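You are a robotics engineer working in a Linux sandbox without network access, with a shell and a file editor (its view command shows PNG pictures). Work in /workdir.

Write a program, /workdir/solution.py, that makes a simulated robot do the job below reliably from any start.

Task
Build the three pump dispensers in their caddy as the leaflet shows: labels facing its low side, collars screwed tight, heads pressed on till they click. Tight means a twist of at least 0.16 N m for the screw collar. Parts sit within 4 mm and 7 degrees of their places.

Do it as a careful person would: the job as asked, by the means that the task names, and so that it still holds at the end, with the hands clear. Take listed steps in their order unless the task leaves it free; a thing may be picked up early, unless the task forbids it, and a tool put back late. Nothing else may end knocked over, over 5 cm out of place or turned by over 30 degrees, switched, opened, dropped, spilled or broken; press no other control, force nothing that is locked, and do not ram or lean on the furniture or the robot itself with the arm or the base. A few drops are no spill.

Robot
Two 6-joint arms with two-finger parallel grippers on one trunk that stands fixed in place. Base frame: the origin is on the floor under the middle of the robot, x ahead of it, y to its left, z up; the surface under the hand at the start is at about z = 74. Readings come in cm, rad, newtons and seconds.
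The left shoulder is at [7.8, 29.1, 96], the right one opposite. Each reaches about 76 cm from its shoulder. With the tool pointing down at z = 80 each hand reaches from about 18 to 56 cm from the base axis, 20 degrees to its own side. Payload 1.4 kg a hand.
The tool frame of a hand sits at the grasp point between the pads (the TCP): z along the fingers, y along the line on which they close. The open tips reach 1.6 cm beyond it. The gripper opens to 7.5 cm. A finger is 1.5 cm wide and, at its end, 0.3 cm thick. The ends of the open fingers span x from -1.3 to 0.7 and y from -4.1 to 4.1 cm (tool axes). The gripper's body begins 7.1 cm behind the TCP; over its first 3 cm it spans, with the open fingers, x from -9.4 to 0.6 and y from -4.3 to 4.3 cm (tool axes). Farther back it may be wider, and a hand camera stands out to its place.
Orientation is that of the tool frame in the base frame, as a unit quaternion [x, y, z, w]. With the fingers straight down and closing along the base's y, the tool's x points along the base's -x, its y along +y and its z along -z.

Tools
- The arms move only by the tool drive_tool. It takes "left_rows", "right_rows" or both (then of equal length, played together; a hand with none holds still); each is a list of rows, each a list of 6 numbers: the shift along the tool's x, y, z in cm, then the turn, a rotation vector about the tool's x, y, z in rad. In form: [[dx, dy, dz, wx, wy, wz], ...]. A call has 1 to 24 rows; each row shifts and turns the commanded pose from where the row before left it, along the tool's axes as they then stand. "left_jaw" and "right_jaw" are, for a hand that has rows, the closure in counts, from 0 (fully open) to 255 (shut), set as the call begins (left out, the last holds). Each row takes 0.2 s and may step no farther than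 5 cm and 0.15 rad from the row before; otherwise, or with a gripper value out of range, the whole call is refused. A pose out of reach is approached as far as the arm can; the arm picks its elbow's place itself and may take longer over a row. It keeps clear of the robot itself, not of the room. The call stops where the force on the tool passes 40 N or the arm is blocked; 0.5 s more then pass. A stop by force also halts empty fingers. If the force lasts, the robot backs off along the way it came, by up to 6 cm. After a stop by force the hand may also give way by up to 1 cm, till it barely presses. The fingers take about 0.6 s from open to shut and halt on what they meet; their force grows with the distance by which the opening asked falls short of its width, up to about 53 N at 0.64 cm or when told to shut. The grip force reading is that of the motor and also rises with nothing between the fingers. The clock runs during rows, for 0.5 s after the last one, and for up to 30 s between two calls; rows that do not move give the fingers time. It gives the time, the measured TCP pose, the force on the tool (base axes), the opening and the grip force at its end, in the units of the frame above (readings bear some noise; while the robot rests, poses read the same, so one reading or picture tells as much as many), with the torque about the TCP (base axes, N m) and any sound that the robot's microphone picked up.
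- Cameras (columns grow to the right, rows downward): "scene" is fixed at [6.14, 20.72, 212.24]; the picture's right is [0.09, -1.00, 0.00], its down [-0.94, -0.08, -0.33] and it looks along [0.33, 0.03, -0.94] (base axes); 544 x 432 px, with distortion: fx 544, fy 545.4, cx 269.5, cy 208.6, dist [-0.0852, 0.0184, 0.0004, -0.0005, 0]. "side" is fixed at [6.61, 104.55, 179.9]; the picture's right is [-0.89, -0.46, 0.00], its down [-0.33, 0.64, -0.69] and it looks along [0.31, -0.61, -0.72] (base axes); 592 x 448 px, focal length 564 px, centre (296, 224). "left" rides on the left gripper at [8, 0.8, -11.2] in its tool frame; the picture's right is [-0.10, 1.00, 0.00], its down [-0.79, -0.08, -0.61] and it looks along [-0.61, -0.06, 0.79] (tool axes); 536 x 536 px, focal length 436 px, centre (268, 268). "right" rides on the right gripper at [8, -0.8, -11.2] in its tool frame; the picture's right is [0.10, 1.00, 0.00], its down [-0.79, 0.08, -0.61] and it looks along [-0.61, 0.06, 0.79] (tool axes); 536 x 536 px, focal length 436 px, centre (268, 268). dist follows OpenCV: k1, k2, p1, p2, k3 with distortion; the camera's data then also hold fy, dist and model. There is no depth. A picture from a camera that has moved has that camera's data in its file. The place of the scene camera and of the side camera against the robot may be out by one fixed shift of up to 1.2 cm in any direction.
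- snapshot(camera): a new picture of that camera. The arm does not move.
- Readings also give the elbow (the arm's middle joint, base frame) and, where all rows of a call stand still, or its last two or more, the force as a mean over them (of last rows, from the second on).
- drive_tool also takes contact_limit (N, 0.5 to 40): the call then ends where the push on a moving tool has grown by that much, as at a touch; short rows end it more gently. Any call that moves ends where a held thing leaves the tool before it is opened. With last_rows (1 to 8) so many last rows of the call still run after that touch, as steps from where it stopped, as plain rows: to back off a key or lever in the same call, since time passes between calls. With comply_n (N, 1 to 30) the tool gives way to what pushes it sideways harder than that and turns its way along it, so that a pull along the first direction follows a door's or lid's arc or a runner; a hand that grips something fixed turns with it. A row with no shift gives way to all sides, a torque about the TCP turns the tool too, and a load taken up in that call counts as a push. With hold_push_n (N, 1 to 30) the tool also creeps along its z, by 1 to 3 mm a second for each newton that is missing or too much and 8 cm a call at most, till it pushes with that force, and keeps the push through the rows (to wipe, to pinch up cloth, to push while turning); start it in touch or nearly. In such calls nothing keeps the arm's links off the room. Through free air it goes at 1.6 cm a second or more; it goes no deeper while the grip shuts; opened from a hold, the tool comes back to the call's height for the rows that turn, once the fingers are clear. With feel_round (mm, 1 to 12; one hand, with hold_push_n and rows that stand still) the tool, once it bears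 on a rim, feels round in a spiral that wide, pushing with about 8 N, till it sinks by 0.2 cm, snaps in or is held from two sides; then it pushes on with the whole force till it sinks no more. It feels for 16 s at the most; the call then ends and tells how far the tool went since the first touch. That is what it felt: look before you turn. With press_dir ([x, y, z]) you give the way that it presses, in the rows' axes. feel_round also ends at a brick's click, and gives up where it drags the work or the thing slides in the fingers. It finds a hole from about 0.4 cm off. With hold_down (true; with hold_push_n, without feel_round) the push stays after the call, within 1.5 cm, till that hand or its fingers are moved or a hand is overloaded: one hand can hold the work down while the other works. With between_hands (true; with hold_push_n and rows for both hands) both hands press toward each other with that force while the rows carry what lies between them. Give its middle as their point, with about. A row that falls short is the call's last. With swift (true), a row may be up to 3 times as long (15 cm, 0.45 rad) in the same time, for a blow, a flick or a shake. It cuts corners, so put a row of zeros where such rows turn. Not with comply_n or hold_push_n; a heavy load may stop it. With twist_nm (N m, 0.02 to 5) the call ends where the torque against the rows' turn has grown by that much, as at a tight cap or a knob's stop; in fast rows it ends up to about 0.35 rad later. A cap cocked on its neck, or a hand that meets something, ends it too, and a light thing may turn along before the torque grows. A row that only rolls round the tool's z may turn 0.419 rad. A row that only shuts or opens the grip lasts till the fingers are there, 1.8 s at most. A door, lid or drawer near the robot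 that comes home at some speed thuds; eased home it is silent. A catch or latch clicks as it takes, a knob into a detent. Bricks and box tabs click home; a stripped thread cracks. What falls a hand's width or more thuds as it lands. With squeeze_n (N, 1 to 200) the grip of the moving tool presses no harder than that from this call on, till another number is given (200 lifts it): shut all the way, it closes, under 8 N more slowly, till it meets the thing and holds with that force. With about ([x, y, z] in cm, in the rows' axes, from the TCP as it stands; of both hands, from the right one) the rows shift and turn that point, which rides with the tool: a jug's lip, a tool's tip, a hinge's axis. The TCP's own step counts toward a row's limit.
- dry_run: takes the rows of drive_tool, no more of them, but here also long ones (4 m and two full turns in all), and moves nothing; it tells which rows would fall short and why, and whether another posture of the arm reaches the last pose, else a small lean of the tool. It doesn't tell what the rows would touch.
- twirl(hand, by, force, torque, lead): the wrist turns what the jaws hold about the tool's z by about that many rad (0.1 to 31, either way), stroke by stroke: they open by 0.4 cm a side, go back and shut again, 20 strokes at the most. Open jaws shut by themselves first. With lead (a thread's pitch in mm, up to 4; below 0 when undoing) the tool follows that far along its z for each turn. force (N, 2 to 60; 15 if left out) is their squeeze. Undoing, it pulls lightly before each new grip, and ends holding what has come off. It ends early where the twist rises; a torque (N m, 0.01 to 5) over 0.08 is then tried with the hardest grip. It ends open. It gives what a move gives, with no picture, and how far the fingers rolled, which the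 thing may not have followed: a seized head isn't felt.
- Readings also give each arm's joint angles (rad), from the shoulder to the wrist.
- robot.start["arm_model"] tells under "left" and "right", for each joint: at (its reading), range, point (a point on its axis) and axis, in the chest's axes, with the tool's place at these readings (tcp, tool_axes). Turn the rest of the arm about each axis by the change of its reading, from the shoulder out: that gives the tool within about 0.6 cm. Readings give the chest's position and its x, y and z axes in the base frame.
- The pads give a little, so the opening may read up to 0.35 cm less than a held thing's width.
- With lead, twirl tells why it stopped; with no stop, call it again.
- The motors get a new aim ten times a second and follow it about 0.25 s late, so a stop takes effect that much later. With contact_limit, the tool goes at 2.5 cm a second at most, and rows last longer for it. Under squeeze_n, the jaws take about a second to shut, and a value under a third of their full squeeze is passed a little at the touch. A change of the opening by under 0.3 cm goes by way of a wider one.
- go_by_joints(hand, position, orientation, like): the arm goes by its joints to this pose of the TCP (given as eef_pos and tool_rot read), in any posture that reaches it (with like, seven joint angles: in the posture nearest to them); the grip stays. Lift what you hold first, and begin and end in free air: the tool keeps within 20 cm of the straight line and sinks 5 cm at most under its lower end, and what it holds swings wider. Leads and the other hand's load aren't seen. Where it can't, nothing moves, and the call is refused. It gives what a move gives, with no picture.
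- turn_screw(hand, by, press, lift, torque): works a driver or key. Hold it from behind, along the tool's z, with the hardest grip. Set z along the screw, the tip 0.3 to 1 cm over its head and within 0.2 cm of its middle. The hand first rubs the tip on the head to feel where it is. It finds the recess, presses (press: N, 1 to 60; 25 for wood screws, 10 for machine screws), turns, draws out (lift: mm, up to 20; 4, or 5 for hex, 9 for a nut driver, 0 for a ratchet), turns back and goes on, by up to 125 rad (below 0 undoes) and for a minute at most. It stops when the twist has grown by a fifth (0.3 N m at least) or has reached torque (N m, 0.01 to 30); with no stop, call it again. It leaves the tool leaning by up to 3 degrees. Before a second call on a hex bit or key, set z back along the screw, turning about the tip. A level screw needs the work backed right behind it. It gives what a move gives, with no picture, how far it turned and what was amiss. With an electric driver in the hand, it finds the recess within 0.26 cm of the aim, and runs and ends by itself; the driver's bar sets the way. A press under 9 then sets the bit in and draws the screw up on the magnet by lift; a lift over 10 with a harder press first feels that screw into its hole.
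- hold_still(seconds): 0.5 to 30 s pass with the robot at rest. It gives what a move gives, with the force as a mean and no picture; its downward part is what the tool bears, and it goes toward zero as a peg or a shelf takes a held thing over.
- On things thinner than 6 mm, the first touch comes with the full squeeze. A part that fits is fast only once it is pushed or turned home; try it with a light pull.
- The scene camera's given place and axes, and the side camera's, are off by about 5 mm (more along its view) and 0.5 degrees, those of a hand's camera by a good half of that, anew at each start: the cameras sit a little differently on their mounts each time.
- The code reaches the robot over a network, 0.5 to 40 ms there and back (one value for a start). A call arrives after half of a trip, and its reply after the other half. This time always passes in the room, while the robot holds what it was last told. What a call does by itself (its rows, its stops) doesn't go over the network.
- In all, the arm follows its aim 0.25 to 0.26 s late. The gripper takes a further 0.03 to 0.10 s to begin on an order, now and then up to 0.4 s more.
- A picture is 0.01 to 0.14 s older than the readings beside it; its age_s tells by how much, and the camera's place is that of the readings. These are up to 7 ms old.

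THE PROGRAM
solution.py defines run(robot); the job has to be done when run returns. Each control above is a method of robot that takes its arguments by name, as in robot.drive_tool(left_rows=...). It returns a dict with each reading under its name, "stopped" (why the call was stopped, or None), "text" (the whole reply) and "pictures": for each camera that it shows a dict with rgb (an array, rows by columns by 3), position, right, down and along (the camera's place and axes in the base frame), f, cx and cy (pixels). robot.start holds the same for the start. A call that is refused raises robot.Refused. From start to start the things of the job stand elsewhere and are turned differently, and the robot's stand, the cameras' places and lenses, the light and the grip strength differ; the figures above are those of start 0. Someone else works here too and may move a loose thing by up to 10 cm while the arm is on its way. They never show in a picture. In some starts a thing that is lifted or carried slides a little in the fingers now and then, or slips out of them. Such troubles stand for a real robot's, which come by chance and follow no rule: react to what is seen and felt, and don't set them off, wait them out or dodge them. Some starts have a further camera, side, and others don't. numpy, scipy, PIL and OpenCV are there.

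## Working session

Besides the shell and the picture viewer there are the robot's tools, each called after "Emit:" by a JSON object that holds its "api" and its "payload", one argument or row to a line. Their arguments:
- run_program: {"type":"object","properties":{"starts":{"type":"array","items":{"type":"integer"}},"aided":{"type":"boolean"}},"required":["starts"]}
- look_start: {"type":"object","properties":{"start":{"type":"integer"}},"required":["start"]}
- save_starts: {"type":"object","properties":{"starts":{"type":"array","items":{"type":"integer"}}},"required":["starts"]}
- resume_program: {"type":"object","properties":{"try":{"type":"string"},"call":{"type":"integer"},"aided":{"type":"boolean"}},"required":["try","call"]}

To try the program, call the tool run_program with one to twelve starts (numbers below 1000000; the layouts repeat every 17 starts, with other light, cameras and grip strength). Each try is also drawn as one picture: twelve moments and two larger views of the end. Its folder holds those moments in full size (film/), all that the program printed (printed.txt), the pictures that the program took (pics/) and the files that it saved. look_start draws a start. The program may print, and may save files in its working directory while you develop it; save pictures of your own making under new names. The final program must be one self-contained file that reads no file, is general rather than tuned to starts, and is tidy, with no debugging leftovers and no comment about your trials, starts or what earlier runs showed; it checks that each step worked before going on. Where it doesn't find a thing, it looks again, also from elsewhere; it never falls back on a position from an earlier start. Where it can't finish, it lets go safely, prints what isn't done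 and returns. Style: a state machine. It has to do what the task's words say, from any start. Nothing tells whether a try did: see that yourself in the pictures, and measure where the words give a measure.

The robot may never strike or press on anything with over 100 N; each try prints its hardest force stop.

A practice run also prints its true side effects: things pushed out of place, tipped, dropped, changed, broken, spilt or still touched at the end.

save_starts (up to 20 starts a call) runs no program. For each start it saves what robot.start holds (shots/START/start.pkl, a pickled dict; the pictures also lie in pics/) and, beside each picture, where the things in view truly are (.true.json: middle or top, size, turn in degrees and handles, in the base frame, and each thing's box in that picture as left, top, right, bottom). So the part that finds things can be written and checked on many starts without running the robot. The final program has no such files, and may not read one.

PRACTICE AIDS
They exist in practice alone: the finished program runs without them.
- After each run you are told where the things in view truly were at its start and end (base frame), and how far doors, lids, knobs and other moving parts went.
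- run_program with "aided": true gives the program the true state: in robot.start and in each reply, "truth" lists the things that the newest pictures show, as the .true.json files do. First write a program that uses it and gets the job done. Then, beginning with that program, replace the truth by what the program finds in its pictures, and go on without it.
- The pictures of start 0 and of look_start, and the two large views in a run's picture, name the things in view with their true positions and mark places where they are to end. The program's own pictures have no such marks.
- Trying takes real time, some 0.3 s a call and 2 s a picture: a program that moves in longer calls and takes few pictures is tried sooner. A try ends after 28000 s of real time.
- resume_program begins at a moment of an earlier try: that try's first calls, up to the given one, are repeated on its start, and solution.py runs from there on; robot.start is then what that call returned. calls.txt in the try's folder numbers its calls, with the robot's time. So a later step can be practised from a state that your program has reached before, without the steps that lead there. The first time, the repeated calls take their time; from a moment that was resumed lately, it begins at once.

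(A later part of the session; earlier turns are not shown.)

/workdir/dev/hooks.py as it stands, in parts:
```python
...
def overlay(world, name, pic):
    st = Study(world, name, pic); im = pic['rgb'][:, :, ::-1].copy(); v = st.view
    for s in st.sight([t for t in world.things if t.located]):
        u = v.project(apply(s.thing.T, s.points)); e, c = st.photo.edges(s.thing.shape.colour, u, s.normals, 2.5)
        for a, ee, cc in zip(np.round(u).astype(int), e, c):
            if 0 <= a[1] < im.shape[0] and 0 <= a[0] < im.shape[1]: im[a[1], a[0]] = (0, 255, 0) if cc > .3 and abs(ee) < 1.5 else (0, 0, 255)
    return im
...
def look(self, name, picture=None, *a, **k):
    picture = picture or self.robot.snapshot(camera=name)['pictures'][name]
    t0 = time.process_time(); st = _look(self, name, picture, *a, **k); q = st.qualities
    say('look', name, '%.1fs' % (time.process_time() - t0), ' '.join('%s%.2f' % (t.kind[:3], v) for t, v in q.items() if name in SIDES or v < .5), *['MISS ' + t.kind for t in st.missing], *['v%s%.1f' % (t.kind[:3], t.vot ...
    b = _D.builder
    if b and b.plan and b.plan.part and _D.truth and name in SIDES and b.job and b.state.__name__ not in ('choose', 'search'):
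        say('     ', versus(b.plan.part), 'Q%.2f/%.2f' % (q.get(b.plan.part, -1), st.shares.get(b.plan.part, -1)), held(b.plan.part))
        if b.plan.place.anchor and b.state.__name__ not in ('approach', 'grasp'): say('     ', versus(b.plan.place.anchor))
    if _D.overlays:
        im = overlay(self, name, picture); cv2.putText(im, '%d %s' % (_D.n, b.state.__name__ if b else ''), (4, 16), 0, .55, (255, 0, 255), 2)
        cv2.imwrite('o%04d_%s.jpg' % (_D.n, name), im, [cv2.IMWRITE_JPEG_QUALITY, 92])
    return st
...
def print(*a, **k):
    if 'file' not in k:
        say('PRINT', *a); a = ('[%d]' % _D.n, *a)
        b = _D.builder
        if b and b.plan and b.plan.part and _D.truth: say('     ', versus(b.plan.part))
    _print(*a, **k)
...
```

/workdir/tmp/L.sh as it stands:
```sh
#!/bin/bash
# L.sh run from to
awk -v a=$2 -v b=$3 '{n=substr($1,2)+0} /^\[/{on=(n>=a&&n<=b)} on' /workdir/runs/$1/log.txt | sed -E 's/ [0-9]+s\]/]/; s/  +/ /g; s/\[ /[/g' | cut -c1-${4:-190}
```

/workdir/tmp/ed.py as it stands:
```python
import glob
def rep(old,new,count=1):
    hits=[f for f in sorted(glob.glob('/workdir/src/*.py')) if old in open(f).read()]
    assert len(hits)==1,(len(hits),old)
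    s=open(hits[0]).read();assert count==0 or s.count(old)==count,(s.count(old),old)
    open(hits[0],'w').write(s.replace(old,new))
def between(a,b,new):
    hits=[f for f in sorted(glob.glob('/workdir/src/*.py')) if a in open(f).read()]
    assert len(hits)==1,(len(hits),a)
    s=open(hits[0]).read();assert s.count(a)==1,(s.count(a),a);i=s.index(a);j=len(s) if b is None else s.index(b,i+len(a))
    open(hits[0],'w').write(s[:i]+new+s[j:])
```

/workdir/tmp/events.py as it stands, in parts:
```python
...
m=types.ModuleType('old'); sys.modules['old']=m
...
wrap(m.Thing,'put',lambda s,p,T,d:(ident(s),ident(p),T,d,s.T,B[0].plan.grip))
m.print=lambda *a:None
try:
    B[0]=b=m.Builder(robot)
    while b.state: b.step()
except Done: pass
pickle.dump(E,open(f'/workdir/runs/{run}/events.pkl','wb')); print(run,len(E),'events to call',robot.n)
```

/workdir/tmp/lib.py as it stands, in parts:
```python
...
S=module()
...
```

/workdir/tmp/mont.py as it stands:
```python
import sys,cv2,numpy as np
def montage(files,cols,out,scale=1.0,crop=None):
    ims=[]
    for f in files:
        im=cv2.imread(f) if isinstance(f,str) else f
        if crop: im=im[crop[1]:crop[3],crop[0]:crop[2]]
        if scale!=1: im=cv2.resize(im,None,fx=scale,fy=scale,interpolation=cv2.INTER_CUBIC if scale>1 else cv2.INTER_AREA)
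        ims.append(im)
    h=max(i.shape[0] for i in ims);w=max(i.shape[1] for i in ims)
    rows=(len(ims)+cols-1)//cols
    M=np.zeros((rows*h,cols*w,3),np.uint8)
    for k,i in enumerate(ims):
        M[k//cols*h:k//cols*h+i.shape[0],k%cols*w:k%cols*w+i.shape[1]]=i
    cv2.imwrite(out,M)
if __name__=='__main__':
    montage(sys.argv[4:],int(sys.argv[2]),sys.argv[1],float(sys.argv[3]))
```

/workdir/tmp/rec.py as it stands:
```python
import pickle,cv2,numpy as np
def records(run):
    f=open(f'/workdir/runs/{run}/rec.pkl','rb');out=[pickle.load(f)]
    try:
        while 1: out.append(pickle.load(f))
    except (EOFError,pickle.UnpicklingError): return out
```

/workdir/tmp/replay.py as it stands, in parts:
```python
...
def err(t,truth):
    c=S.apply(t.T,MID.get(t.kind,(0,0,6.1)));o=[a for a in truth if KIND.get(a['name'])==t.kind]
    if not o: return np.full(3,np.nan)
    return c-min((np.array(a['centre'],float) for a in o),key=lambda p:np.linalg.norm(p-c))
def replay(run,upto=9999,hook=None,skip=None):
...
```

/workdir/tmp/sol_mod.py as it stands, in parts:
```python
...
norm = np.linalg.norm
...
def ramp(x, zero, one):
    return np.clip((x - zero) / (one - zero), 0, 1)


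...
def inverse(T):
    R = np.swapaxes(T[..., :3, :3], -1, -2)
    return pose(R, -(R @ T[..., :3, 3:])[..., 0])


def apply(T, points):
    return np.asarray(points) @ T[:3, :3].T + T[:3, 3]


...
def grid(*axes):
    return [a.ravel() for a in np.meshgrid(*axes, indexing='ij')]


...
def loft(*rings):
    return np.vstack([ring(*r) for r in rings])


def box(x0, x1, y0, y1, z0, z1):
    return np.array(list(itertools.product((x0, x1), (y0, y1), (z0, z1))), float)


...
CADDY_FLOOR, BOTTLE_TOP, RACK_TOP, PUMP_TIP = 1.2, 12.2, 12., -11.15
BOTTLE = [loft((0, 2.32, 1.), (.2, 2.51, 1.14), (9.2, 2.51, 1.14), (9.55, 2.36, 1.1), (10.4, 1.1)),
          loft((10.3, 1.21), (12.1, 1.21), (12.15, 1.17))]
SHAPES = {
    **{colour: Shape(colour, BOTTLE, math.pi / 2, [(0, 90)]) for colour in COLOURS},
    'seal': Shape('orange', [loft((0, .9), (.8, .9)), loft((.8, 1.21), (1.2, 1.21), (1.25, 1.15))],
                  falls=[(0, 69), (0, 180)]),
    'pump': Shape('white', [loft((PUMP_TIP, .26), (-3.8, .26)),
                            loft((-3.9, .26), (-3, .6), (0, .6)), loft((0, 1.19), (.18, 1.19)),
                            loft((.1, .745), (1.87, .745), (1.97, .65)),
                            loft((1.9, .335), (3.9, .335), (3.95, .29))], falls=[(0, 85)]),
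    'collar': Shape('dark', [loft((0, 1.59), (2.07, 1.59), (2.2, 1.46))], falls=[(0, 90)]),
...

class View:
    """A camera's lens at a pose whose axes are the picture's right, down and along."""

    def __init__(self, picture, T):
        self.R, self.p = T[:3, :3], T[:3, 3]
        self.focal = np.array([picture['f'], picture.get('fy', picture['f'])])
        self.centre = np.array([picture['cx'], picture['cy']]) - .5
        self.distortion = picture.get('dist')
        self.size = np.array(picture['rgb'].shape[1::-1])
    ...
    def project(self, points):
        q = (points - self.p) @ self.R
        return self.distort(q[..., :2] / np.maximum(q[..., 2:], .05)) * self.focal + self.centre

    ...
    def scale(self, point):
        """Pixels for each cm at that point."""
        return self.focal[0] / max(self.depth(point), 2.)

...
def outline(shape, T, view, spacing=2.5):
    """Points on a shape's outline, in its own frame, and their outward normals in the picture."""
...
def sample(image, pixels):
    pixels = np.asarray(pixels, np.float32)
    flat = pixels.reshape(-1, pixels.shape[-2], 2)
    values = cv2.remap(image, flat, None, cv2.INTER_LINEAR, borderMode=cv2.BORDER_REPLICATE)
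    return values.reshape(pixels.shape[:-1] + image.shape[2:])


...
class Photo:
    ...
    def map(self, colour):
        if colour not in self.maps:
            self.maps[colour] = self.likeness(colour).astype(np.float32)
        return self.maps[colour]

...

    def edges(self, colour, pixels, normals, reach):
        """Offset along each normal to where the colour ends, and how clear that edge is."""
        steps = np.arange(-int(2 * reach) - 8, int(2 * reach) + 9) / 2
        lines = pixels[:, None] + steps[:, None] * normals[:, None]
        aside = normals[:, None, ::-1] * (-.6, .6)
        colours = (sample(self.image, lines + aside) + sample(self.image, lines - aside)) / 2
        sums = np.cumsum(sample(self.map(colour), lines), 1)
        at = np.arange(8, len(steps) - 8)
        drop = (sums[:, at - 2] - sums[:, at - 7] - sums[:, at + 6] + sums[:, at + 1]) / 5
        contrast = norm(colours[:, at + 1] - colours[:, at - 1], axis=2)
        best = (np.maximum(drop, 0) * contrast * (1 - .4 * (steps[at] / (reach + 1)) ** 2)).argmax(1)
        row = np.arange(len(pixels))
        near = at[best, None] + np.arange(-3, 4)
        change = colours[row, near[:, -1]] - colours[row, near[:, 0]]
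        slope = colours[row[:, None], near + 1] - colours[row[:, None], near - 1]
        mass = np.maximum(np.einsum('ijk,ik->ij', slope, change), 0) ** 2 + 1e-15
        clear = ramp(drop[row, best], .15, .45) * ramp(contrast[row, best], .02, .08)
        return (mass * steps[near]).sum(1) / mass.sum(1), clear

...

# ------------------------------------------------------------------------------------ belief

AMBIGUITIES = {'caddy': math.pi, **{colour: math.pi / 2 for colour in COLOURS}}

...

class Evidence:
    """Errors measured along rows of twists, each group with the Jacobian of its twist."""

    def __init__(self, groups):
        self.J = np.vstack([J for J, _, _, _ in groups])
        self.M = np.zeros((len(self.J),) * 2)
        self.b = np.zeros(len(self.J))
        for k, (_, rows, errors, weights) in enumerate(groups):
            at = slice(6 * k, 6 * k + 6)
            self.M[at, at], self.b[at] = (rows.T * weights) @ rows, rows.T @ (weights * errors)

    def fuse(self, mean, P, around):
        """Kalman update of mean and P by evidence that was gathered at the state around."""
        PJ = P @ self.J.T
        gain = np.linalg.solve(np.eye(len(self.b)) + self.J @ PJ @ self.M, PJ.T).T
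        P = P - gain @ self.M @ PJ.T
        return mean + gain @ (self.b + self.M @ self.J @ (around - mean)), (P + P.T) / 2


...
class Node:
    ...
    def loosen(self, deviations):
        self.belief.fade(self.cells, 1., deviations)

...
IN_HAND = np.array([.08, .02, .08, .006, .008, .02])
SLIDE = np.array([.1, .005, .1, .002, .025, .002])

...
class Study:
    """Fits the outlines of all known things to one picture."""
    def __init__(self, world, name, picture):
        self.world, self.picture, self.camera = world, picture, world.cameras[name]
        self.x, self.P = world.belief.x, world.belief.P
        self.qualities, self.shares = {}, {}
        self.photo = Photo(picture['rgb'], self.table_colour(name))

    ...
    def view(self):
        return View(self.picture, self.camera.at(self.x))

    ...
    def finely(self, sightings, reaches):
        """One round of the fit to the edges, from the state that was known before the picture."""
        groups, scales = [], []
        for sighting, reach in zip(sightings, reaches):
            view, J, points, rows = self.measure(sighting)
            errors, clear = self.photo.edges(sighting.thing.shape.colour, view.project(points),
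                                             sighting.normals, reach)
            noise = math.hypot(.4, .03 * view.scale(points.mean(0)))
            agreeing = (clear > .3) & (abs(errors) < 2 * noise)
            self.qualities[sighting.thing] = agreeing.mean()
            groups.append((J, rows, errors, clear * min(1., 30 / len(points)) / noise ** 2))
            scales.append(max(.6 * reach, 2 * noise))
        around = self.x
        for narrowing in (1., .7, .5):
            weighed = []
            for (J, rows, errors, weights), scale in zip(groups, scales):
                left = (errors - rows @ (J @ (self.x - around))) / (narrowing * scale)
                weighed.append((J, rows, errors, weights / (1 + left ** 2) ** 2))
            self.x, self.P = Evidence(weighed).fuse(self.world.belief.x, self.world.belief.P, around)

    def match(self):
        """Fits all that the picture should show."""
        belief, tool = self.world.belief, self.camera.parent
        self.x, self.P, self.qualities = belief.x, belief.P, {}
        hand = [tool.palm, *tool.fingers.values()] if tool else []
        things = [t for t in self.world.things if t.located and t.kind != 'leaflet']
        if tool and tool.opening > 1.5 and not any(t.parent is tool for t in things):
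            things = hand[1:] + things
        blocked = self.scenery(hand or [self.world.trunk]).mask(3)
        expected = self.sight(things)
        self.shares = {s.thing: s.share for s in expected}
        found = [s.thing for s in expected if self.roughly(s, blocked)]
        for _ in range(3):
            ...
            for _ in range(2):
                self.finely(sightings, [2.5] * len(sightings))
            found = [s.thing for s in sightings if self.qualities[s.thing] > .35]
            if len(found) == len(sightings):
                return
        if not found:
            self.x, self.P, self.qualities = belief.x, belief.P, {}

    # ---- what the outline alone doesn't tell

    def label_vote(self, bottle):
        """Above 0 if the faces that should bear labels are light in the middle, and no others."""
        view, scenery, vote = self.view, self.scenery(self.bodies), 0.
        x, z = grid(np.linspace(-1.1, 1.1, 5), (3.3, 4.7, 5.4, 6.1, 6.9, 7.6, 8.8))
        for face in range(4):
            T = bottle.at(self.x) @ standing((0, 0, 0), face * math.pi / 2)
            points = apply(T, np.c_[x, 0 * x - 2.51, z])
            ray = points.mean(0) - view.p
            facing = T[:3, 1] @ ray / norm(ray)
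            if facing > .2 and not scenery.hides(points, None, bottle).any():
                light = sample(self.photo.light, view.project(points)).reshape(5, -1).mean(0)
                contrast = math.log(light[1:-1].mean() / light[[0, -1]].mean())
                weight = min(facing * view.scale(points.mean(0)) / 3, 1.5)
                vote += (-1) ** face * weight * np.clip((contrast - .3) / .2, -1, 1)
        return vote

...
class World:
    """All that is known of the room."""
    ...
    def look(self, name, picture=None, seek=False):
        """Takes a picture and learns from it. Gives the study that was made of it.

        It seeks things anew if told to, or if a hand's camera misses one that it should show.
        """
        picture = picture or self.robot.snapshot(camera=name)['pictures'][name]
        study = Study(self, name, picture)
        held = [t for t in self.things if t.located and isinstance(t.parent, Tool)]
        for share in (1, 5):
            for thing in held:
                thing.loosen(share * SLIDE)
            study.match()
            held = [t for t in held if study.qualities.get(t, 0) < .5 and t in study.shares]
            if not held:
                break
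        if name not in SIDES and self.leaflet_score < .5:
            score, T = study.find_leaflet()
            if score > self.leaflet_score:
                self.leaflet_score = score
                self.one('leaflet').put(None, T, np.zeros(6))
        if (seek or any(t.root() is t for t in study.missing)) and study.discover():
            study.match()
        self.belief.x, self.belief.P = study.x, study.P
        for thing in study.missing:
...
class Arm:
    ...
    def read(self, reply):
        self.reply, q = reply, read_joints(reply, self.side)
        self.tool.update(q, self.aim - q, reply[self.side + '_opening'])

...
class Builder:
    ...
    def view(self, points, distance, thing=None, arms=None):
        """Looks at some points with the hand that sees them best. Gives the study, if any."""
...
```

View /workdir/tmp/m.png

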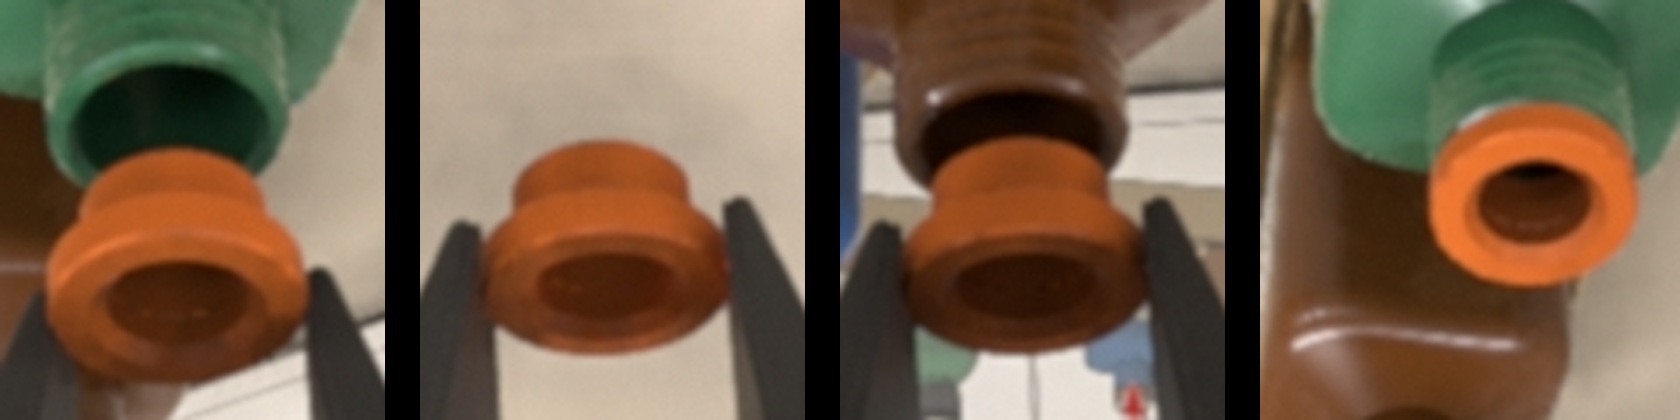

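```bash
cd /workdir/tmp; export OMP_NUM_THREADS=1 OPENBLAS_NUM_THREADS=1; python - <<'EOF'
s=open('events.py').read()
s=s.replace("m.print=lambda *a:None","""m.print=lambda *a:None
_l=m.World.look
def look(s,name,picture=None,**k):
    st=_l(s,name,picture,**k); m.Study(s,name,st.picture); return st
m.World.look=look""")
open('events.py','w').write(s)
EOF
(python events.py 013_start8 > ev1.txt 2>&1 & python events.py 013_start13 > ev2.txt 2>&1; wait; cat ev1.txt ev2.txt)
python - <<'EOF'
import sys; sys.path[:0]=['/workdir/tmp']
from ed import *
rep('''BOTTLE = [loft((0, 2.32, 1.), (.2, 2.51, 1.14), (9.2, 2.51, 1.14), (9.55, 2.36, 1.1), (10.4, 1.1)),
          loft((10.3, 1.21), (12.1, 1.21), (12.15, 1.17))]''','''BOTTLE = [loft((0, 2.4, 1.), (.15, 2.55, 1.15), (9.2, 2.55, 1.15), (9.55, 2.39, 1.1), (10.4, 1.1)),
          loft((10.3, 1.21), (12.08, 1.24), (12.16, 1.17))]''')
rep("[loft((0, .9), (.8, .9)), loft((.8, 1.21), (1.2, 1.21), (1.25, 1.15))]","[loft((0, .91), (.8, .91)), loft((.8, 1.22), (1.2, 1.22), (1.26, 1.15))]")
rep('''[loft((PUMP_TIP, .26), (-3.8, .26)),
                            loft((-3.9, .26), (-3, .6), (0, .6)), loft((0, 1.19), (.18, 1.19)),
                            loft((.1, .745), (1.87, .745), (1.97, .65)),
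                            loft((1.9, .335), (3.9, .335), (3.95, .29))]''','''[loft((PUMP_TIP, .265), (-3.8, .265)),
                            loft((-3.9, .27), (-3, .6), (0, .6)), loft((0, 1.2), (.2, 1.2)),
                            loft((.1, .755), (1.87, .755), (1.98, .66)),
                            loft((1.9, .35), (3.9, .35), (3.97, .3))]''')
rep("0 * x - 2.51, z","0 * x - 2.55, z")
between('class Evidence:','    def fuse(','''class Evidence:
    """Errors measured along rows of twists, each group with the Jacobian of its twist.

    The errors of a group may share a bias of the given deviation.
    """

    def __init__(self, groups, bias=0.):
        self.J = np.vstack([J for J, _, _, _ in groups])
        self.M = np.zeros((len(self.J),) * 2)
        self.b = np.zeros(len(self.J))
        for k, (_, rows, errors, weights) in enumerate(groups):
            at = slice(6 * k, 6 * k + 6)
            shared = bias ** 2 / (1 + bias ** 2 * weights.sum()) * (weights @ rows)
            gain = (rows - shared).T * weights
            self.M[at, at], self.b[at] = gain @ rows, gain @ errors

''')
rep('''            self.x, self.P = Evidence(weighed).fuse(self.world.belief.x, self.world.belief.P, around)''',
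'''            belief = self.world.belief
            self.x, self.P = Evidence(weighed, BLEED).fuse(belief.x, belief.P, around)''')
rep('''class View:''','''# Blur makes things look smaller by about this many pixels all round.
BLEED = .4


class View:''')
between('    def edges(self, colour','\n\n# ------------------------------------------------------------------------------------ belief' if False else None,'''    def grain(self, width):
        """How clearly the picture has edges of one direction, as vectors of twice their angle."""
        if width not in self.maps:
            image = cv2.GaussianBlur(np.sqrt(self.image), (0, 0), .4 + .3 * width)
            x, y = (cv2.Sobel(image, -1, k, 1 - k) * width / 8 for k in (1, 0))
            sums = np.dstack([(x * x - y * y).sum(2), (2 * x * y).sum(2), (x * x + y * y).sum(2)])
            sums = cv2.GaussianBlur(sums, (0, 0), .8 * width)
            self.maps[width] = sums[..., :2] / (sums[..., 2:] + 2e-4)
        return self.maps[width]

    def borders(self, pixels, normals, width):
        """How well the picture's edges, of whatever colours, run across the normals."""
        x, y = np.moveaxis(normals, -1, 0)
        grain = sample(self.grain(width), pixels)
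        return grain[..., 0] * (x * x - y * y) + grain[..., 1] * 2 * x * y

    def edges(self, colour, pixels, normals, reach):
        """Offset along each normal to where the colour ends, and how clear that edge is.

        White things take on the shade of what is round them, so any edge may be theirs.
        """
        steps = np.arange(-int(2 * reach) - 8, int(2 * reach) + 9) / 2
        lines = pixels[:, None] + steps[:, None] * normals[:, None]
        aside = normals[:, None, ::-1] * (-.6, .6)
        colours = (sample(self.image, lines + aside) + sample(self.image, lines - aside)) / 2
        sums = np.cumsum(sample(self.map(colour), lines), 1)
        at = np.arange(8, len(steps) - 8)
        drop = (sums[:, at - 2] - sums[:, at - 7] - sums[:, at + 6] + sums[:, at + 1]) / 5
        contrast = norm(colours[:, at + 1] - colours[:, at - 1], axis=2)
        if colour == 'white':
            drop = np.maximum(drop, self.borders(lines[:, at], normals[:, None], 1) - .2)
        best = (np.maximum(drop, 0) * contrast * (1 - .4 * (steps[at] / (reach + 1)) ** 2)).argmax(1)
        row = np.arange(len(pixels))
        near = at[best, None] + np.arange(-3, 4)
        change = colours[row, near[:, -1]] - colours[row, near[:, 0]]
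        slope = colours[row[:, None], near + 1] - colours[row[:, None], near - 1]
        mass = np.maximum(np.einsum('ijk,ik->ij', slope, change), 0) ** 2 + 1e-15
        clear = ramp(drop[row, best], .15, .45) * ramp(contrast[row, best], .02, .08)
        return (mass * steps[near]).sum(1) / mass.sum(1) + BLEED, clear

    def search(self, colour, pixels, normals, window, blocked):
        """Shifts of an outline within a window, and how well it borders the colour at each."""
        step = max(1., window / 14)
        shifts = np.c_[tuple(grid(*[np.arange(-int(window / step), int(window / step) + 1)] * 2))]
        every = 1 + len(pixels) // 100
        lines = pixels[::every] + step * shifts[:, None]
        reach = normals[::every] * (.5 + step)
        inner, outer = (sample(self.map(colour), lines + k * reach) for k in (-1, 1))
        fit = inner - outer
        if colour == 'white':
            fit = .4 * fit + .7 * self.borders(lines, normals[::every], round(.4 + step / 2))
        usable = 1 - sample(blocked, lines)
        return step * shifts, (fit * usable).sum(1) / np.maximum(usable.sum(1), .7 * usable.shape[1])


''')
rep('''        held = [t for t in self.things if t.located and isinstance(t.parent, Tool)]
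        for share in (1, 5):
            for thing in held:
                thing.loosen(share * SLIDE)
            study.match()
            held = [t for t in held if study.qualities.get(t, 0) < .5 and t in study.shares]
            if not held:
                break
''','''        study.match()
        for thing in study.shares:
            if isinstance(thing.parent, Tool) and thing.kind != 'finger':
                study.check_hold(thing)
''')
rep('''    # ---- what the outline alone doesn't tell
''','''    def check_hold(self, part):
        """Takes a held part to have slid in the fingers if it then fits clearly better."""
        belief = self.world.belief
        for size in (1, 3):
            firm = self.firmness.get(part, 0)
            if firm > .8:
                return
            before = belief.P.copy(), self.x, self.P, self.qualities, self.firmness
            part.loosen(size * SLIDE)
            self.match()
            if self.firmness.get(part, 0) > max(firm + .15, .5):
                return
            belief.P, self.x, self.P, self.qualities, self.firmness = before

    # ---- what the outline alone doesn't tell
''')
rep("SLIDE = np.array([.1, .005, .1, .002, .025, .002])","SLIDE = np.array([.17, .005, .22, .03, .06, .002])")
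rep("self.qualities, self.shares = {}, {}","self.qualities, self.firmness, self.shares = {}, {}, {}")
rep("        self.x, self.P, self.qualities = belief.x, belief.P, {}\n        hand","        self.x, self.P, self.qualities, self.firmness = belief.x, belief.P, {}, {}\n        hand")
rep('''            self.qualities[sighting.thing] = agreeing.mean()
''','''            self.qualities[sighting.thing] = agreeing.mean()
            across = (sighting.normals @ np.linalg.eigh(sighting.normals.T @ sighting.normals)[1]) ** 2
            self.firmness[sighting.thing] = (agreeing @ across / across.sum(0)).min()
''')
EOF
cat > t_held.py <<'EOF'
from replay import *
def hook(w,n,state,name,pic,st,truth):
    if name not in S.SIDES or n<lo: return
    held=[t for t in w.things if t.located and isinstance(t.parent,S.Tool)]
    o=''
    for t in held:
        e=w.belief.x[t.cells]; others=[u for u in st.clear if u.kind in S.COLOURS]
        rel=err(t,truth)-np.mean([err(u,truth) for u in others],0) if others and state!='grasp' else ''
        o+=' HELD %s Q%.2f F%.2f in %s %s rel %s'%(t.kind,st.qualities.get(t,-1),st.firmness.get(t,-1),e[[0,2]],np.degrees(e[3:5]).round(1),rel)
    p=' '.join('%.2f/%.2f'%(st.qualities.get(t,-1),st.firmness.get(t,-1)) for t in st.shares if t.kind=='pump' and t not in held)
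    if o or p: print(n,state[:5],o,p and 'pumps '+p)
run,lo,hi=sys.argv[1],int(sys.argv[2]),int(sys.argv[3])
replay(run,hi,hook,skip=lambda n,state,name:name not in S.SIDES and n>16)
EOF
python -c "import lib"; (python t_held.py 013_start7 125 290 > o1.txt 2>&1 & sleep 2; python t_held.py 013_start0 185 200 > o2.txt 2>&1; wait); cat o1.txt o2.txt | cut -c1-150
```

```text
013_start8 1084 events to call 579
013_start13 1604 events to call 874
127 appro  pumps 0.92/0.70
131 grasp  pumps 0.92/0.79
137 grasp  HELD seal Q1.00 F1.00 in [-0.03  0.01] [ 0. -0.] rel  pumps 0.88/0.80
139 align  HELD seal Q1.00 F1.00 in [-0.04  0.03] [ 0. -0.] rel [-0.08  0.02  0.04] 
142 align  HELD seal Q1.00 F1.00 in [-0.04  0.03] [ 0.1 -0. ] rel [0.03 0.04 0.02] 
161 grasp  HELD seal Q1.00 F1.00 in [-0.01 -0.01] [-0. -0.] rel  
163 align  HELD seal Q0.98 F0.97 in [-0.01 -0.01] [ 0.  -0.1] rel [-0.01  0.07 -0.05] 
166 align  HELD seal Q0.73 F0.72 in [-0.   -0.02] [ 0.  -0.1] rel [ 0.03 -0.01 -0.04] 
186 grasp  HELD seal Q1.00 F1.00 in [-0.05 -0.04] [-0.  -0.1] rel  
189 align  HELD seal Q0.96 F0.92 in [-0.05 -0.03] [-0.  -0.1] rel [-0.01 -0.02 -0.07] pumps 0.93/0.80 0.80/0.35
193 align  HELD seal Q0.88 F0.85 in [-0.05 -0.04] [-0.  -0.1] rel [ 0.04 -0.07 -0.06] pumps 1.00/1.00 0.83/0.75
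199 relea  pumps 0.86/0.09
204 appro  pumps 0.94/0.91 0.95/0.90 0.97/0.97
207 grasp  pumps 0.88/0.88 0.93/0.91 0.93/0.93
215 appro  pumps 0.93/0.86 0.97/0.97 0.97/0.97
217 grasp  pumps 0.95/0.90 0.90/0.84 0.95/0.95
221 grasp  HELD pump Q0.94 F0.92 in [-0.03 -0.01] [0.  0.1] rel  pumps 0.93/0.90 0.89/0.74
223 align  HELD pump Q0.84 F0.84 in [-0.04 -0.  ] [0.  0.1] rel  
226 align  HELD pump Q0.87 F0.87 in [-0.04  0.  ] [0.  0.1] rel  
231 threa  HELD pump Q0.90 F0.82 in [-0.05  0.  ] [0.  0.2] rel  
235 align  HELD pump Q0.89 F0.80 in [-0.05  0.01] [0.  0.2] rel  
238 align  HELD pump Q0.94 F0.94 in [-0.05  0.01] [0.  0.2] rel  
247 threa  HELD pump Q0.89 F0.88 in [-0.05  0.02] [0.1 0.2] rel [-0.11 -0.03  0.01] 
251 align  HELD pump Q0.89 F0.84 in [-0.06  0.02] [0.1 0.2] rel  
253 align  HELD pump Q0.92 F0.92 in [-0.06  0.02] [0.  0.3] rel  
256 threa  HELD pump Q0.90 F0.86 in [-0.06  0.03] [0.  0.3] rel [0.02 0.02 0.03] 
260 align  HELD pump Q0.90 F0.90 in [-0.06  0.03] [0.  0.3] rel  
262 align  HELD pump Q0.93 F0.92 in [-0.06  0.03] [0.  0.3] rel  
267 threa  HELD pump Q0.92 F0.88 in [-0.06  0.03] [0.  0.4] rel [-0.02 -0.04  0.06] 
273 align  HELD pump Q0.73 F0.60 in [-0.   -0.09] [0.8 3.8] rel  
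276 align  HELD pump Q0.83 F0.83 in [ 0.11 -0.14] [ 0.3 11. ] rel  
280 threa  HELD pump Q0.88 F0.87 in [ 0.13 -0.16] [ 0.2 12.6] rel  
286 relea  pumps -1.00/-1.00
291 appro  pumps -1.00/-1.00
188 relea  pumps 0.88/0.87 0.89/0.84 0.95/0.84
193 appro  pumps 0.92/0.87 0.93/0.77 0.94/0.93
195 grasp  pumps 0.87/0.86 0.90/0.90 0.92/0.92
```

```bash
cd /workdir; tmp/L.sh 013_start7 262 292 170 | grep -vE "settle|jaws|green true"; cd tmp; (python t_held.py 013_start13 358 520 > o1.txt 2>&1 & sleep 2; python t_held.py 013_start8 140 450 > o2.txt 2>&1; wait); cat o1.txt | awk 'NR<6||NR>19' | cut -c1-130; grep -E "HELD" o2.txt | cut -c1-100
```

```text
[262] look left 0.3s rac1.00 hea1.00 pum0.51
[262] pump true [46.7 32.1 96. ] yaw -82.0 tilt 11 err [0.42 -0.02 0.05] dyaw -0.0 lean 0.2 Q0.51/0.91 inhand [0.63 -0.01 -0.21] [0.7 -10.5 -0.2]
[265] == thread pump of the green bottle 
[266] st F [1.64, 0.14, 2.82] M [0.02, 0.12, -0.04] lag [0 -22 27 -42 6 14] open 1.35 off 0.55 8.52 
[267] look left 0.5s gre0.95 rac1.00 hea0.99 pum0.54
[267] pump true [46.3 32.4 92.8] yaw -82.0 tilt 11 err [0.5 -0.11 0.03] dyaw -0.0 lean 0.3 Q0.54/0.85 inhand [0.61 -0.01 -0.18] [0.7 -10.3 -0.1]
[267] == seat pump of the green bottle 
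[269] st F [-0.2, -0.2, 12.4] M [0.04, 0.03, -0.04] lag [1 54 45 -16 2 5] open 1.34 off 1.39 0.55 
[269] PRINT pump of the green bottle: it did not go all the way in
[269] pump true [44.5 32.2 85.3] yaw -79.0 tilt 26 err [1.65 -0.55 -0.43] dyaw 0.0 lean 1.5
[269] == recover pump of the green bottle 
[271] == choose pump of the green bottle 
[271] == align pump of the green bottle 
[273] look left 0.6s rac1.00 hea1.00 pum0.50
[273] pump true [45.4 32.7 98.2] yaw -79.0 tilt 26 err [0.76 -0.24 -0.32] dyaw 0.0 lean 11.1 Q0.50/0.91 inhand [0.82 -0.01 -0.24] [0.8 0.4 -0.5]
[276] look left 0.4s rac1.00 hea1.00 pum0.42
[276] pump true [46.4 32.3 96.4] yaw -80.0 tilt 14 err [0.84 -0.16 -0.52] dyaw -0.0 lean 0.5 Q0.42/0.76 inhand [0.86 -0.01 0.01] [0.8 1.4 -0.5]
[278] == thread pump of the green bottle 
[279] st F [2.08, 0.32, 0.82] M [0.0, 0.01, -0.02] lag [0 -25 16 -21 7 12] open 1.34 off 0.15 8.07 
[280] look left 0.4s hea0.99 MISS pump
[280] pump true [46.3 32.5 92.9] yaw -77.0 tilt 13 err [0.83 -0.17 -0.51] dyaw 0.0 lean 0.4 Q-1.00/0.74 inhand [0.86 -0.01 0.01] [0.8 1.4 -0.5]
[280] == seat pump of the green bottle 
[282] st F [-1.71, 0.32, 9.49] M [0.04, 0.03, -0.04] lag [1 48 49 20 22 -8] open 1.34 off 1.10 0.06 
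[282] == release pump of the green bottle 
[286] look left 0.4s fin0.98 fin0.96 gre0.98 rac1.00 hea0.99
[286] pump true [42.6 25.1 78.1] yaw 41.0 tilt 121 err [3.75 6.97 6.42] dyaw 0.0 lean 1.2 Q-1.00/0.43 
[286] == verify pump of the green bottle 
[286] PRINT pump of the green bottle: it does not sit in its place
[286] pump true [42.6 25.1 78.1] yaw 41.0 tilt 121 err [3.75 6.97 6.42] dyaw 0.0 lean 1.2
[286] == recover pump of the green bottle 
[286] == choose pump of the green bottle 
[287] look scene 0.4s cad0.46
[288] look side 0.4s 
[288] == approach pump of the green bottle left cost 0.75 tilt 20 [46.46 32.08 88.12] 
[291] look left 0.3s fin0.99 fin0.99 gre0.70
[291] pump true [42.6 25.1 78.1] yaw 41.0 tilt 121 err [3.78 6.95 6.42] dyaw 0.0 lean 1.2 Q-1.00/0.48 
[291] == grasp pump of the green bottle 
361 appro  pumps 0.90/0.86 0.96/0.84 0.86/0.69
363 grasp  pumps 0.95/0.95 0.96/0.91 0.91/0.91
372 grasp  HELD pump Q0.92 F0.85 in [-0.11 -0.06] [-0.1 -0.1] rel  pumps 0.89/0.77 0.94/0.82
374 align  HELD pump Q0.87 F0.83 in [-0.11 -0.06] [-0.1 -0.2] rel [ 0.04  0.08 -0.07] 
377 align  HELD pump Q0.92 F0.80 in [-0.11 -0.06] [-0.  -0.2] rel [ 0.04 -0.02 -0.02] 
458 align  HELD pump Q0.95 F0.92 in [-0.51  0.5 ] [-0.6  3.9] rel [ 0.05  0.15 -0.53] 
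467 threa  HELD pump Q0.96 F0.89 in [-0.51  0.51] [-0.6  3.8] rel [ 0.1   0.13 -0.53] 
472 align  HELD pump Q0.93 F0.92 in [-0.45  0.34] [-0.4  0.9] rel [ 0.07  0.1  -0.47] 
476 align  HELD pump Q0.93 F0.90 in [-0.46  0.35] [-0.4  0.9] rel [ 0.12  0.13 -0.5 ] 
485 threa  HELD pump Q0.95 F0.92 in [-0.48  0.38] [-0.3  1. ] rel [ 0.08  0.21 -0.42] 
491 relea  pumps 0.90/0.87
496 appro  pumps 0.88/0.77
498 grasp  pumps 1.00/1.00
503 grasp  HELD pump Q0.87 F0.66 in [-0.08 -0.04] [ 0.4 -0.2] rel  
505 align  HELD pump Q0.93 F0.82 in [-0.16  0.04] [ 0.4 -0.1] rel [-0.07  0.09 -0.2 ] 
507 align  HELD pump Q0.88 F0.79 in [-0.22  0.12] [0.4 0.1] rel [-0.12  0.2  -0.22] 
510 threa  HELD pump Q0.84 F0.71 in [-0.26  0.17] [0.4 0.3] rel [-0.08  0.25 -0.3 ] 
516 relea  pumps 0.88/0.66
521 appro  pumps 0.90/0.73
145 grasp  HELD seal Q1.00 F1.00 in [-0.05 -0.  ] [-0.  0.] rel  
147 align  HELD seal Q1.00 F1.00 in [-0.06  0.02] [-0.  0.] rel [-0.01 -0.04 -0.01] 
150 align  HELD seal Q0.67 F0.62 in [-0.06  0.03] [-0.   0.1] rel [-0.04  0.01 -0.01] 
157 align  HELD seal Q-1.00 F0.19 in [-0.06  0.03] [-0.   0.1] rel [ 0.19  0.11 -0.11] 
161 align  HELD seal Q0.41 F0.41 in [-0.07  0.03] [-0.   0.1] rel [ 0.08  0.07 -0.22] 
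169 align  HELD seal Q-1.00 F0.14 in [-0.07  0.03] [-0.   0.1] rel  pumps 0.57/0.25 0.72/0.00
191 grasp  HELD seal Q1.00 F1.00 in [-0.07 -0.01] [-0.  0.] rel  
194 align  HELD seal Q1.00 F1.00 in [-0.08  0.01] [-0.  0.] rel [0.08 0.03 0.01] 
196 align  HELD seal Q0.90 F0.87 in [-0.08  0.01] [-0. -0.] rel [ 0.05 -0.03 -0.04] 
206 align  HELD seal Q0.92 F0.92 in [-0.08  0.2 ] [-0.1 14.3] rel [ 0.37  0.06 -0.25] 
209 align  HELD seal Q0.90 F0.87 in [-0.07  0.2 ] [-1.4 18.9] rel [ 0.51  0.05 -0.17] 
221 align  HELD seal Q0.96 F0.95 in [-0.06  0.16] [-1.4 19. ] rel [ 0.44  0.42 -0.23] 
223 align  HELD seal Q0.96 F0.95 in [-0.05  0.14] [-1.4 19.1] rel [ 0.28  0.42 -0.19] 
235 align  HELD seal Q0.94 F0.92 in [-0.    0.02] [-1.8 22.9] rel  pumps 0.63/0.04 0.69/0.41
253 grasp  HELD seal Q1.00 F1.00 in [0.05 0.05] [-0.1 -0. ] rel  pumps 0.95/0.50
255 align  HELD seal Q1.00 F1.00 in [0.04 0.06] [-0.1  0. ] rel [ 0.15 -0.   -0.07] 
259 align  HELD seal Q0.65 F0.63 in [0.04 0.07] [-0.1  0. ] rel [ 0.06  0.04 -0.07] 
269 align  HELD seal Q0.98 F0.97 in [0.04 0.17] [-0.4  8.9] rel [ 0.25  0.03 -0.22] 
273 align  HELD seal Q0.68 F0.60 in [-0.01 -0.05] [-0.3  1.4] rel [ 0.1   0.05 -0.02] 
285 align  HELD seal Q1.00 F1.00 in [-0.03 -0.02] [-0.4  0.5] rel [ 0.2  -0.02 -0.03] 
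289 align  HELD seal Q0.72 F0.65 in [-0.04 -0.02] [-0.3  0.2] rel [ 0.17  0.06 -0.07] 
303 align  HELD seal Q-1.00 F-1.00 in [-0.04 -0.02] [-0.3  0.2] rel  
426 grasp  HELD pump Q0.75 F0.67 in [ 0.01 -0.01] [ 0. -0.] rel  
428 align  HELD pump Q0.86 F0.84 in [ 0.01 -0.02] [0. 0.] rel [nan nan nan] pumps 0.70/0.70 0.73/0.7
432 align  HELD pump Q0.85 F0.81 in [ 0.02 -0.02] [0.  0.1] rel [nan nan nan] pumps 0.78/0.56 0.54/0
438 threa  HELD pump Q0.86 F0.64 in [ 0.02 -0.02] [0.  0.1] rel [nan nan nan] pumps 0.63/0.58 0.66/0
```

```bash
cd /workdir/tmp; awk 'NR>=6&&NR<=19' o1.txt | cut -c1-110; cat > t_show.py <<'EOF'
from replay import *
from mont import montage
run=sys.argv[1];ns=[int(a) for a in sys.argv[2].split(',')];box=[int(a) for a in sys.argv[3].split(',')];k=float(sys.argv[4]);ims=[]
def hook(w,n,state,name,pic,st,truth):
    if n in ns:
        im=overlay(w,name,pic,k);im=im[int(box[1]*k):int(box[3]*k),int(box[0]*k):int(box[2]*k)].copy();cv2.putText(im,str(n),(4,16),0,.55,(255,0,255),2);ims.append(im)
replay(run,max(ns),hook,skip=lambda n,state,name:(name not in S.SIDES or eval(sys.argv[5] if len(sys.argv)>5 else 'False')) and n>16)
montage(ims,min(len(ims),int(1700//((box[2]-box[0])*k))),'m.png')
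EOF
python t_show.py 013_start13 377,381,458,507 170,0,350,330 2.3 '200<n<355'
```

```text
381 threa  HELD pump Q0.90 F0.84 in [-0.1  -0.07] [-0.  -0.2] rel [ 0.04  0.03 -0.02] 
387 align  HELD pump Q0.89 F0.88 in [-0.11 -0.07] [-0.  -0.2] rel [ 0.06  0.   -0.09] 
390 align  HELD pump Q0.89 F0.77 in [-0.11 -0.07] [-0.  -0.2] rel [ 0.05  0.02 -0.04] 
396 threa  HELD pump Q0.96 F0.95 in [-0.35  0.34] [-0.1  4. ] rel [ 0.05  0.04 -0.31] 
402 align  HELD pump Q0.84 F0.75 in [-0.33  0.31] [-0.1  3.9] rel [ 0.03  0.02 -0.33] 
406 align  HELD pump Q0.97 F0.97 in [-0.34  0.33] [-0.2  3.9] rel [ 0.09  0.12 -0.39] 
411 threa  HELD pump Q0.97 F0.92 in [-0.37  0.37] [-0.2  4.2] rel [ 0.08  0.1  -0.42] 
417 align  HELD pump Q0.85 F0.84 in [-0.39  0.4 ] [-0.2  4.6] rel [-0.01  0.07 -0.43] 
421 align  HELD pump Q0.91 F0.89 in [-0.4   0.41] [-0.2  4.6] rel [ 0.02  0.1  -0.44] 
431 threa  HELD pump Q0.97 F0.94 in [-0.41  0.44] [-0.2  4.7] rel [ 0.07  0.13 -0.43] 
437 align  HELD pump Q0.88 F0.87 in [-0.48  0.47] [-0.7  3.9] rel [ 0.02  0.14 -0.5 ] 
439 align  HELD pump Q0.90 F0.85 in [-0.49  0.48] [-0.7  3.9] rel [ 0.05  0.11 -0.49] 
448 threa  HELD pump Q0.95 F0.88 in [-0.5   0.49] [-0.7  3.9] rel [-0.01  0.17 -0.5 ] 
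454 align  HELD pump Q0.85 F0.78 in [-0.5  0.5] [-0.7  3.9] rel [ 0.06  0.03 -0.54] 
```

View /workdir/tmp/m.png

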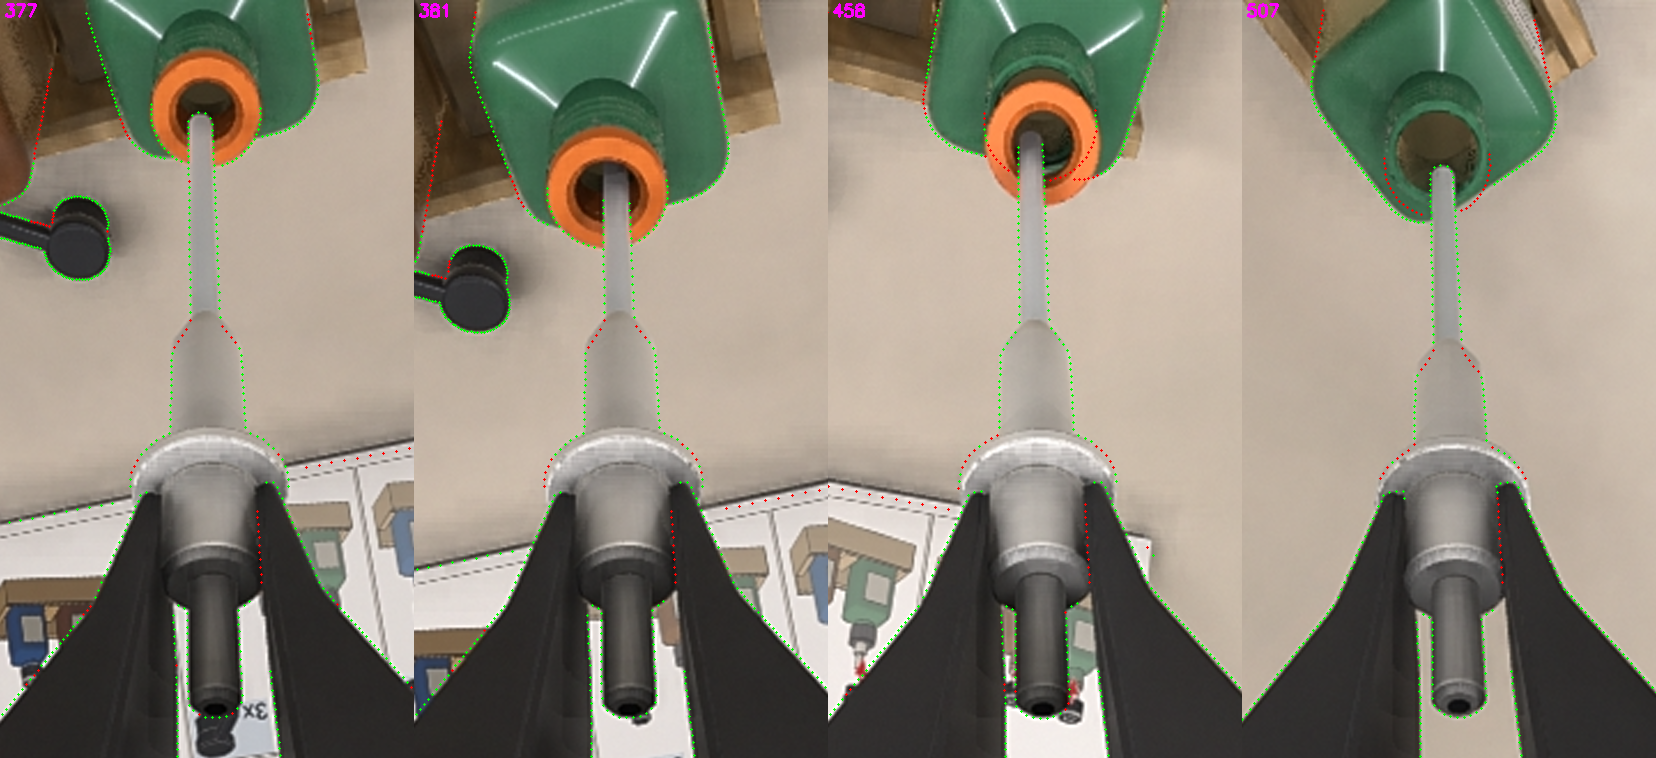

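```bash
cd /workdir/tmp; export OMP_NUM_THREADS=1 OPENBLAS_NUM_THREADS=1; cat > t_prof.py <<'EOF'
from replay import *
from mont import montage
ims=[]
def hook(w,n,state,name,pic,st,truth):
    if n in ns:
        for t in st.clear:
            if t.kind!='pump' or st.view.scale(t.p)<19: continue
            v=st.view;T=t.T;eye=S.apply(S.inverse(T),v.p);side=np.cross(S.UP,eye);side/=np.linalg.norm(side)
            z,r=np.meshgrid(np.arange(4.6,-12,-.02),np.arange(-1.5,1.5,.02),indexing='ij')
            u=v.project(S.apply(T,r[...,None]*side+z[...,None]*S.UP)).astype(np.float32)
            im=cv2.remap(pic['rgb'][:,:,::-1].copy(),u,None,cv2.INTER_CUBIC)
            P,N=S.outline(t.shape,T,v,4)
            for p in P:
                d=p-eye;nrm=np.cross(side,S.UP);q=eye+d*(-(eye@nrm)/(d@nrm));cv2.circle(im,(int(round((q@side+1.5)/.02)),int(round((4.6-q[2])/.02))),1,(0,0,255),-1)
            for zz in range(-11,5): cv2.putText(im,str(zz),(0,int((4.6-zz)/.02)+3),0,.35,(255,0,0),1)
            cv2.putText(im,'%d %.0f'%(n,math.degrees(math.atan2(eye[2],math.hypot(*eye[:2])))),(40,12),0,.4,(255,0,255),1)
            ims.append(im)
for run,ns in (('013_start13',[372,377]),('013_start7',[207,221,223]),('013_start0',[195])):
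    replay(run,max(ns),hook,skip=lambda n,state,name:(name not in S.SIDES or 60<n<min(ns)-25 and 0) and n>16 or run=='013_start13' and 200<n<355)
montage(ims,len(ims),'m.png')
EOF
python t_prof.py
```

```text
(no output)
```

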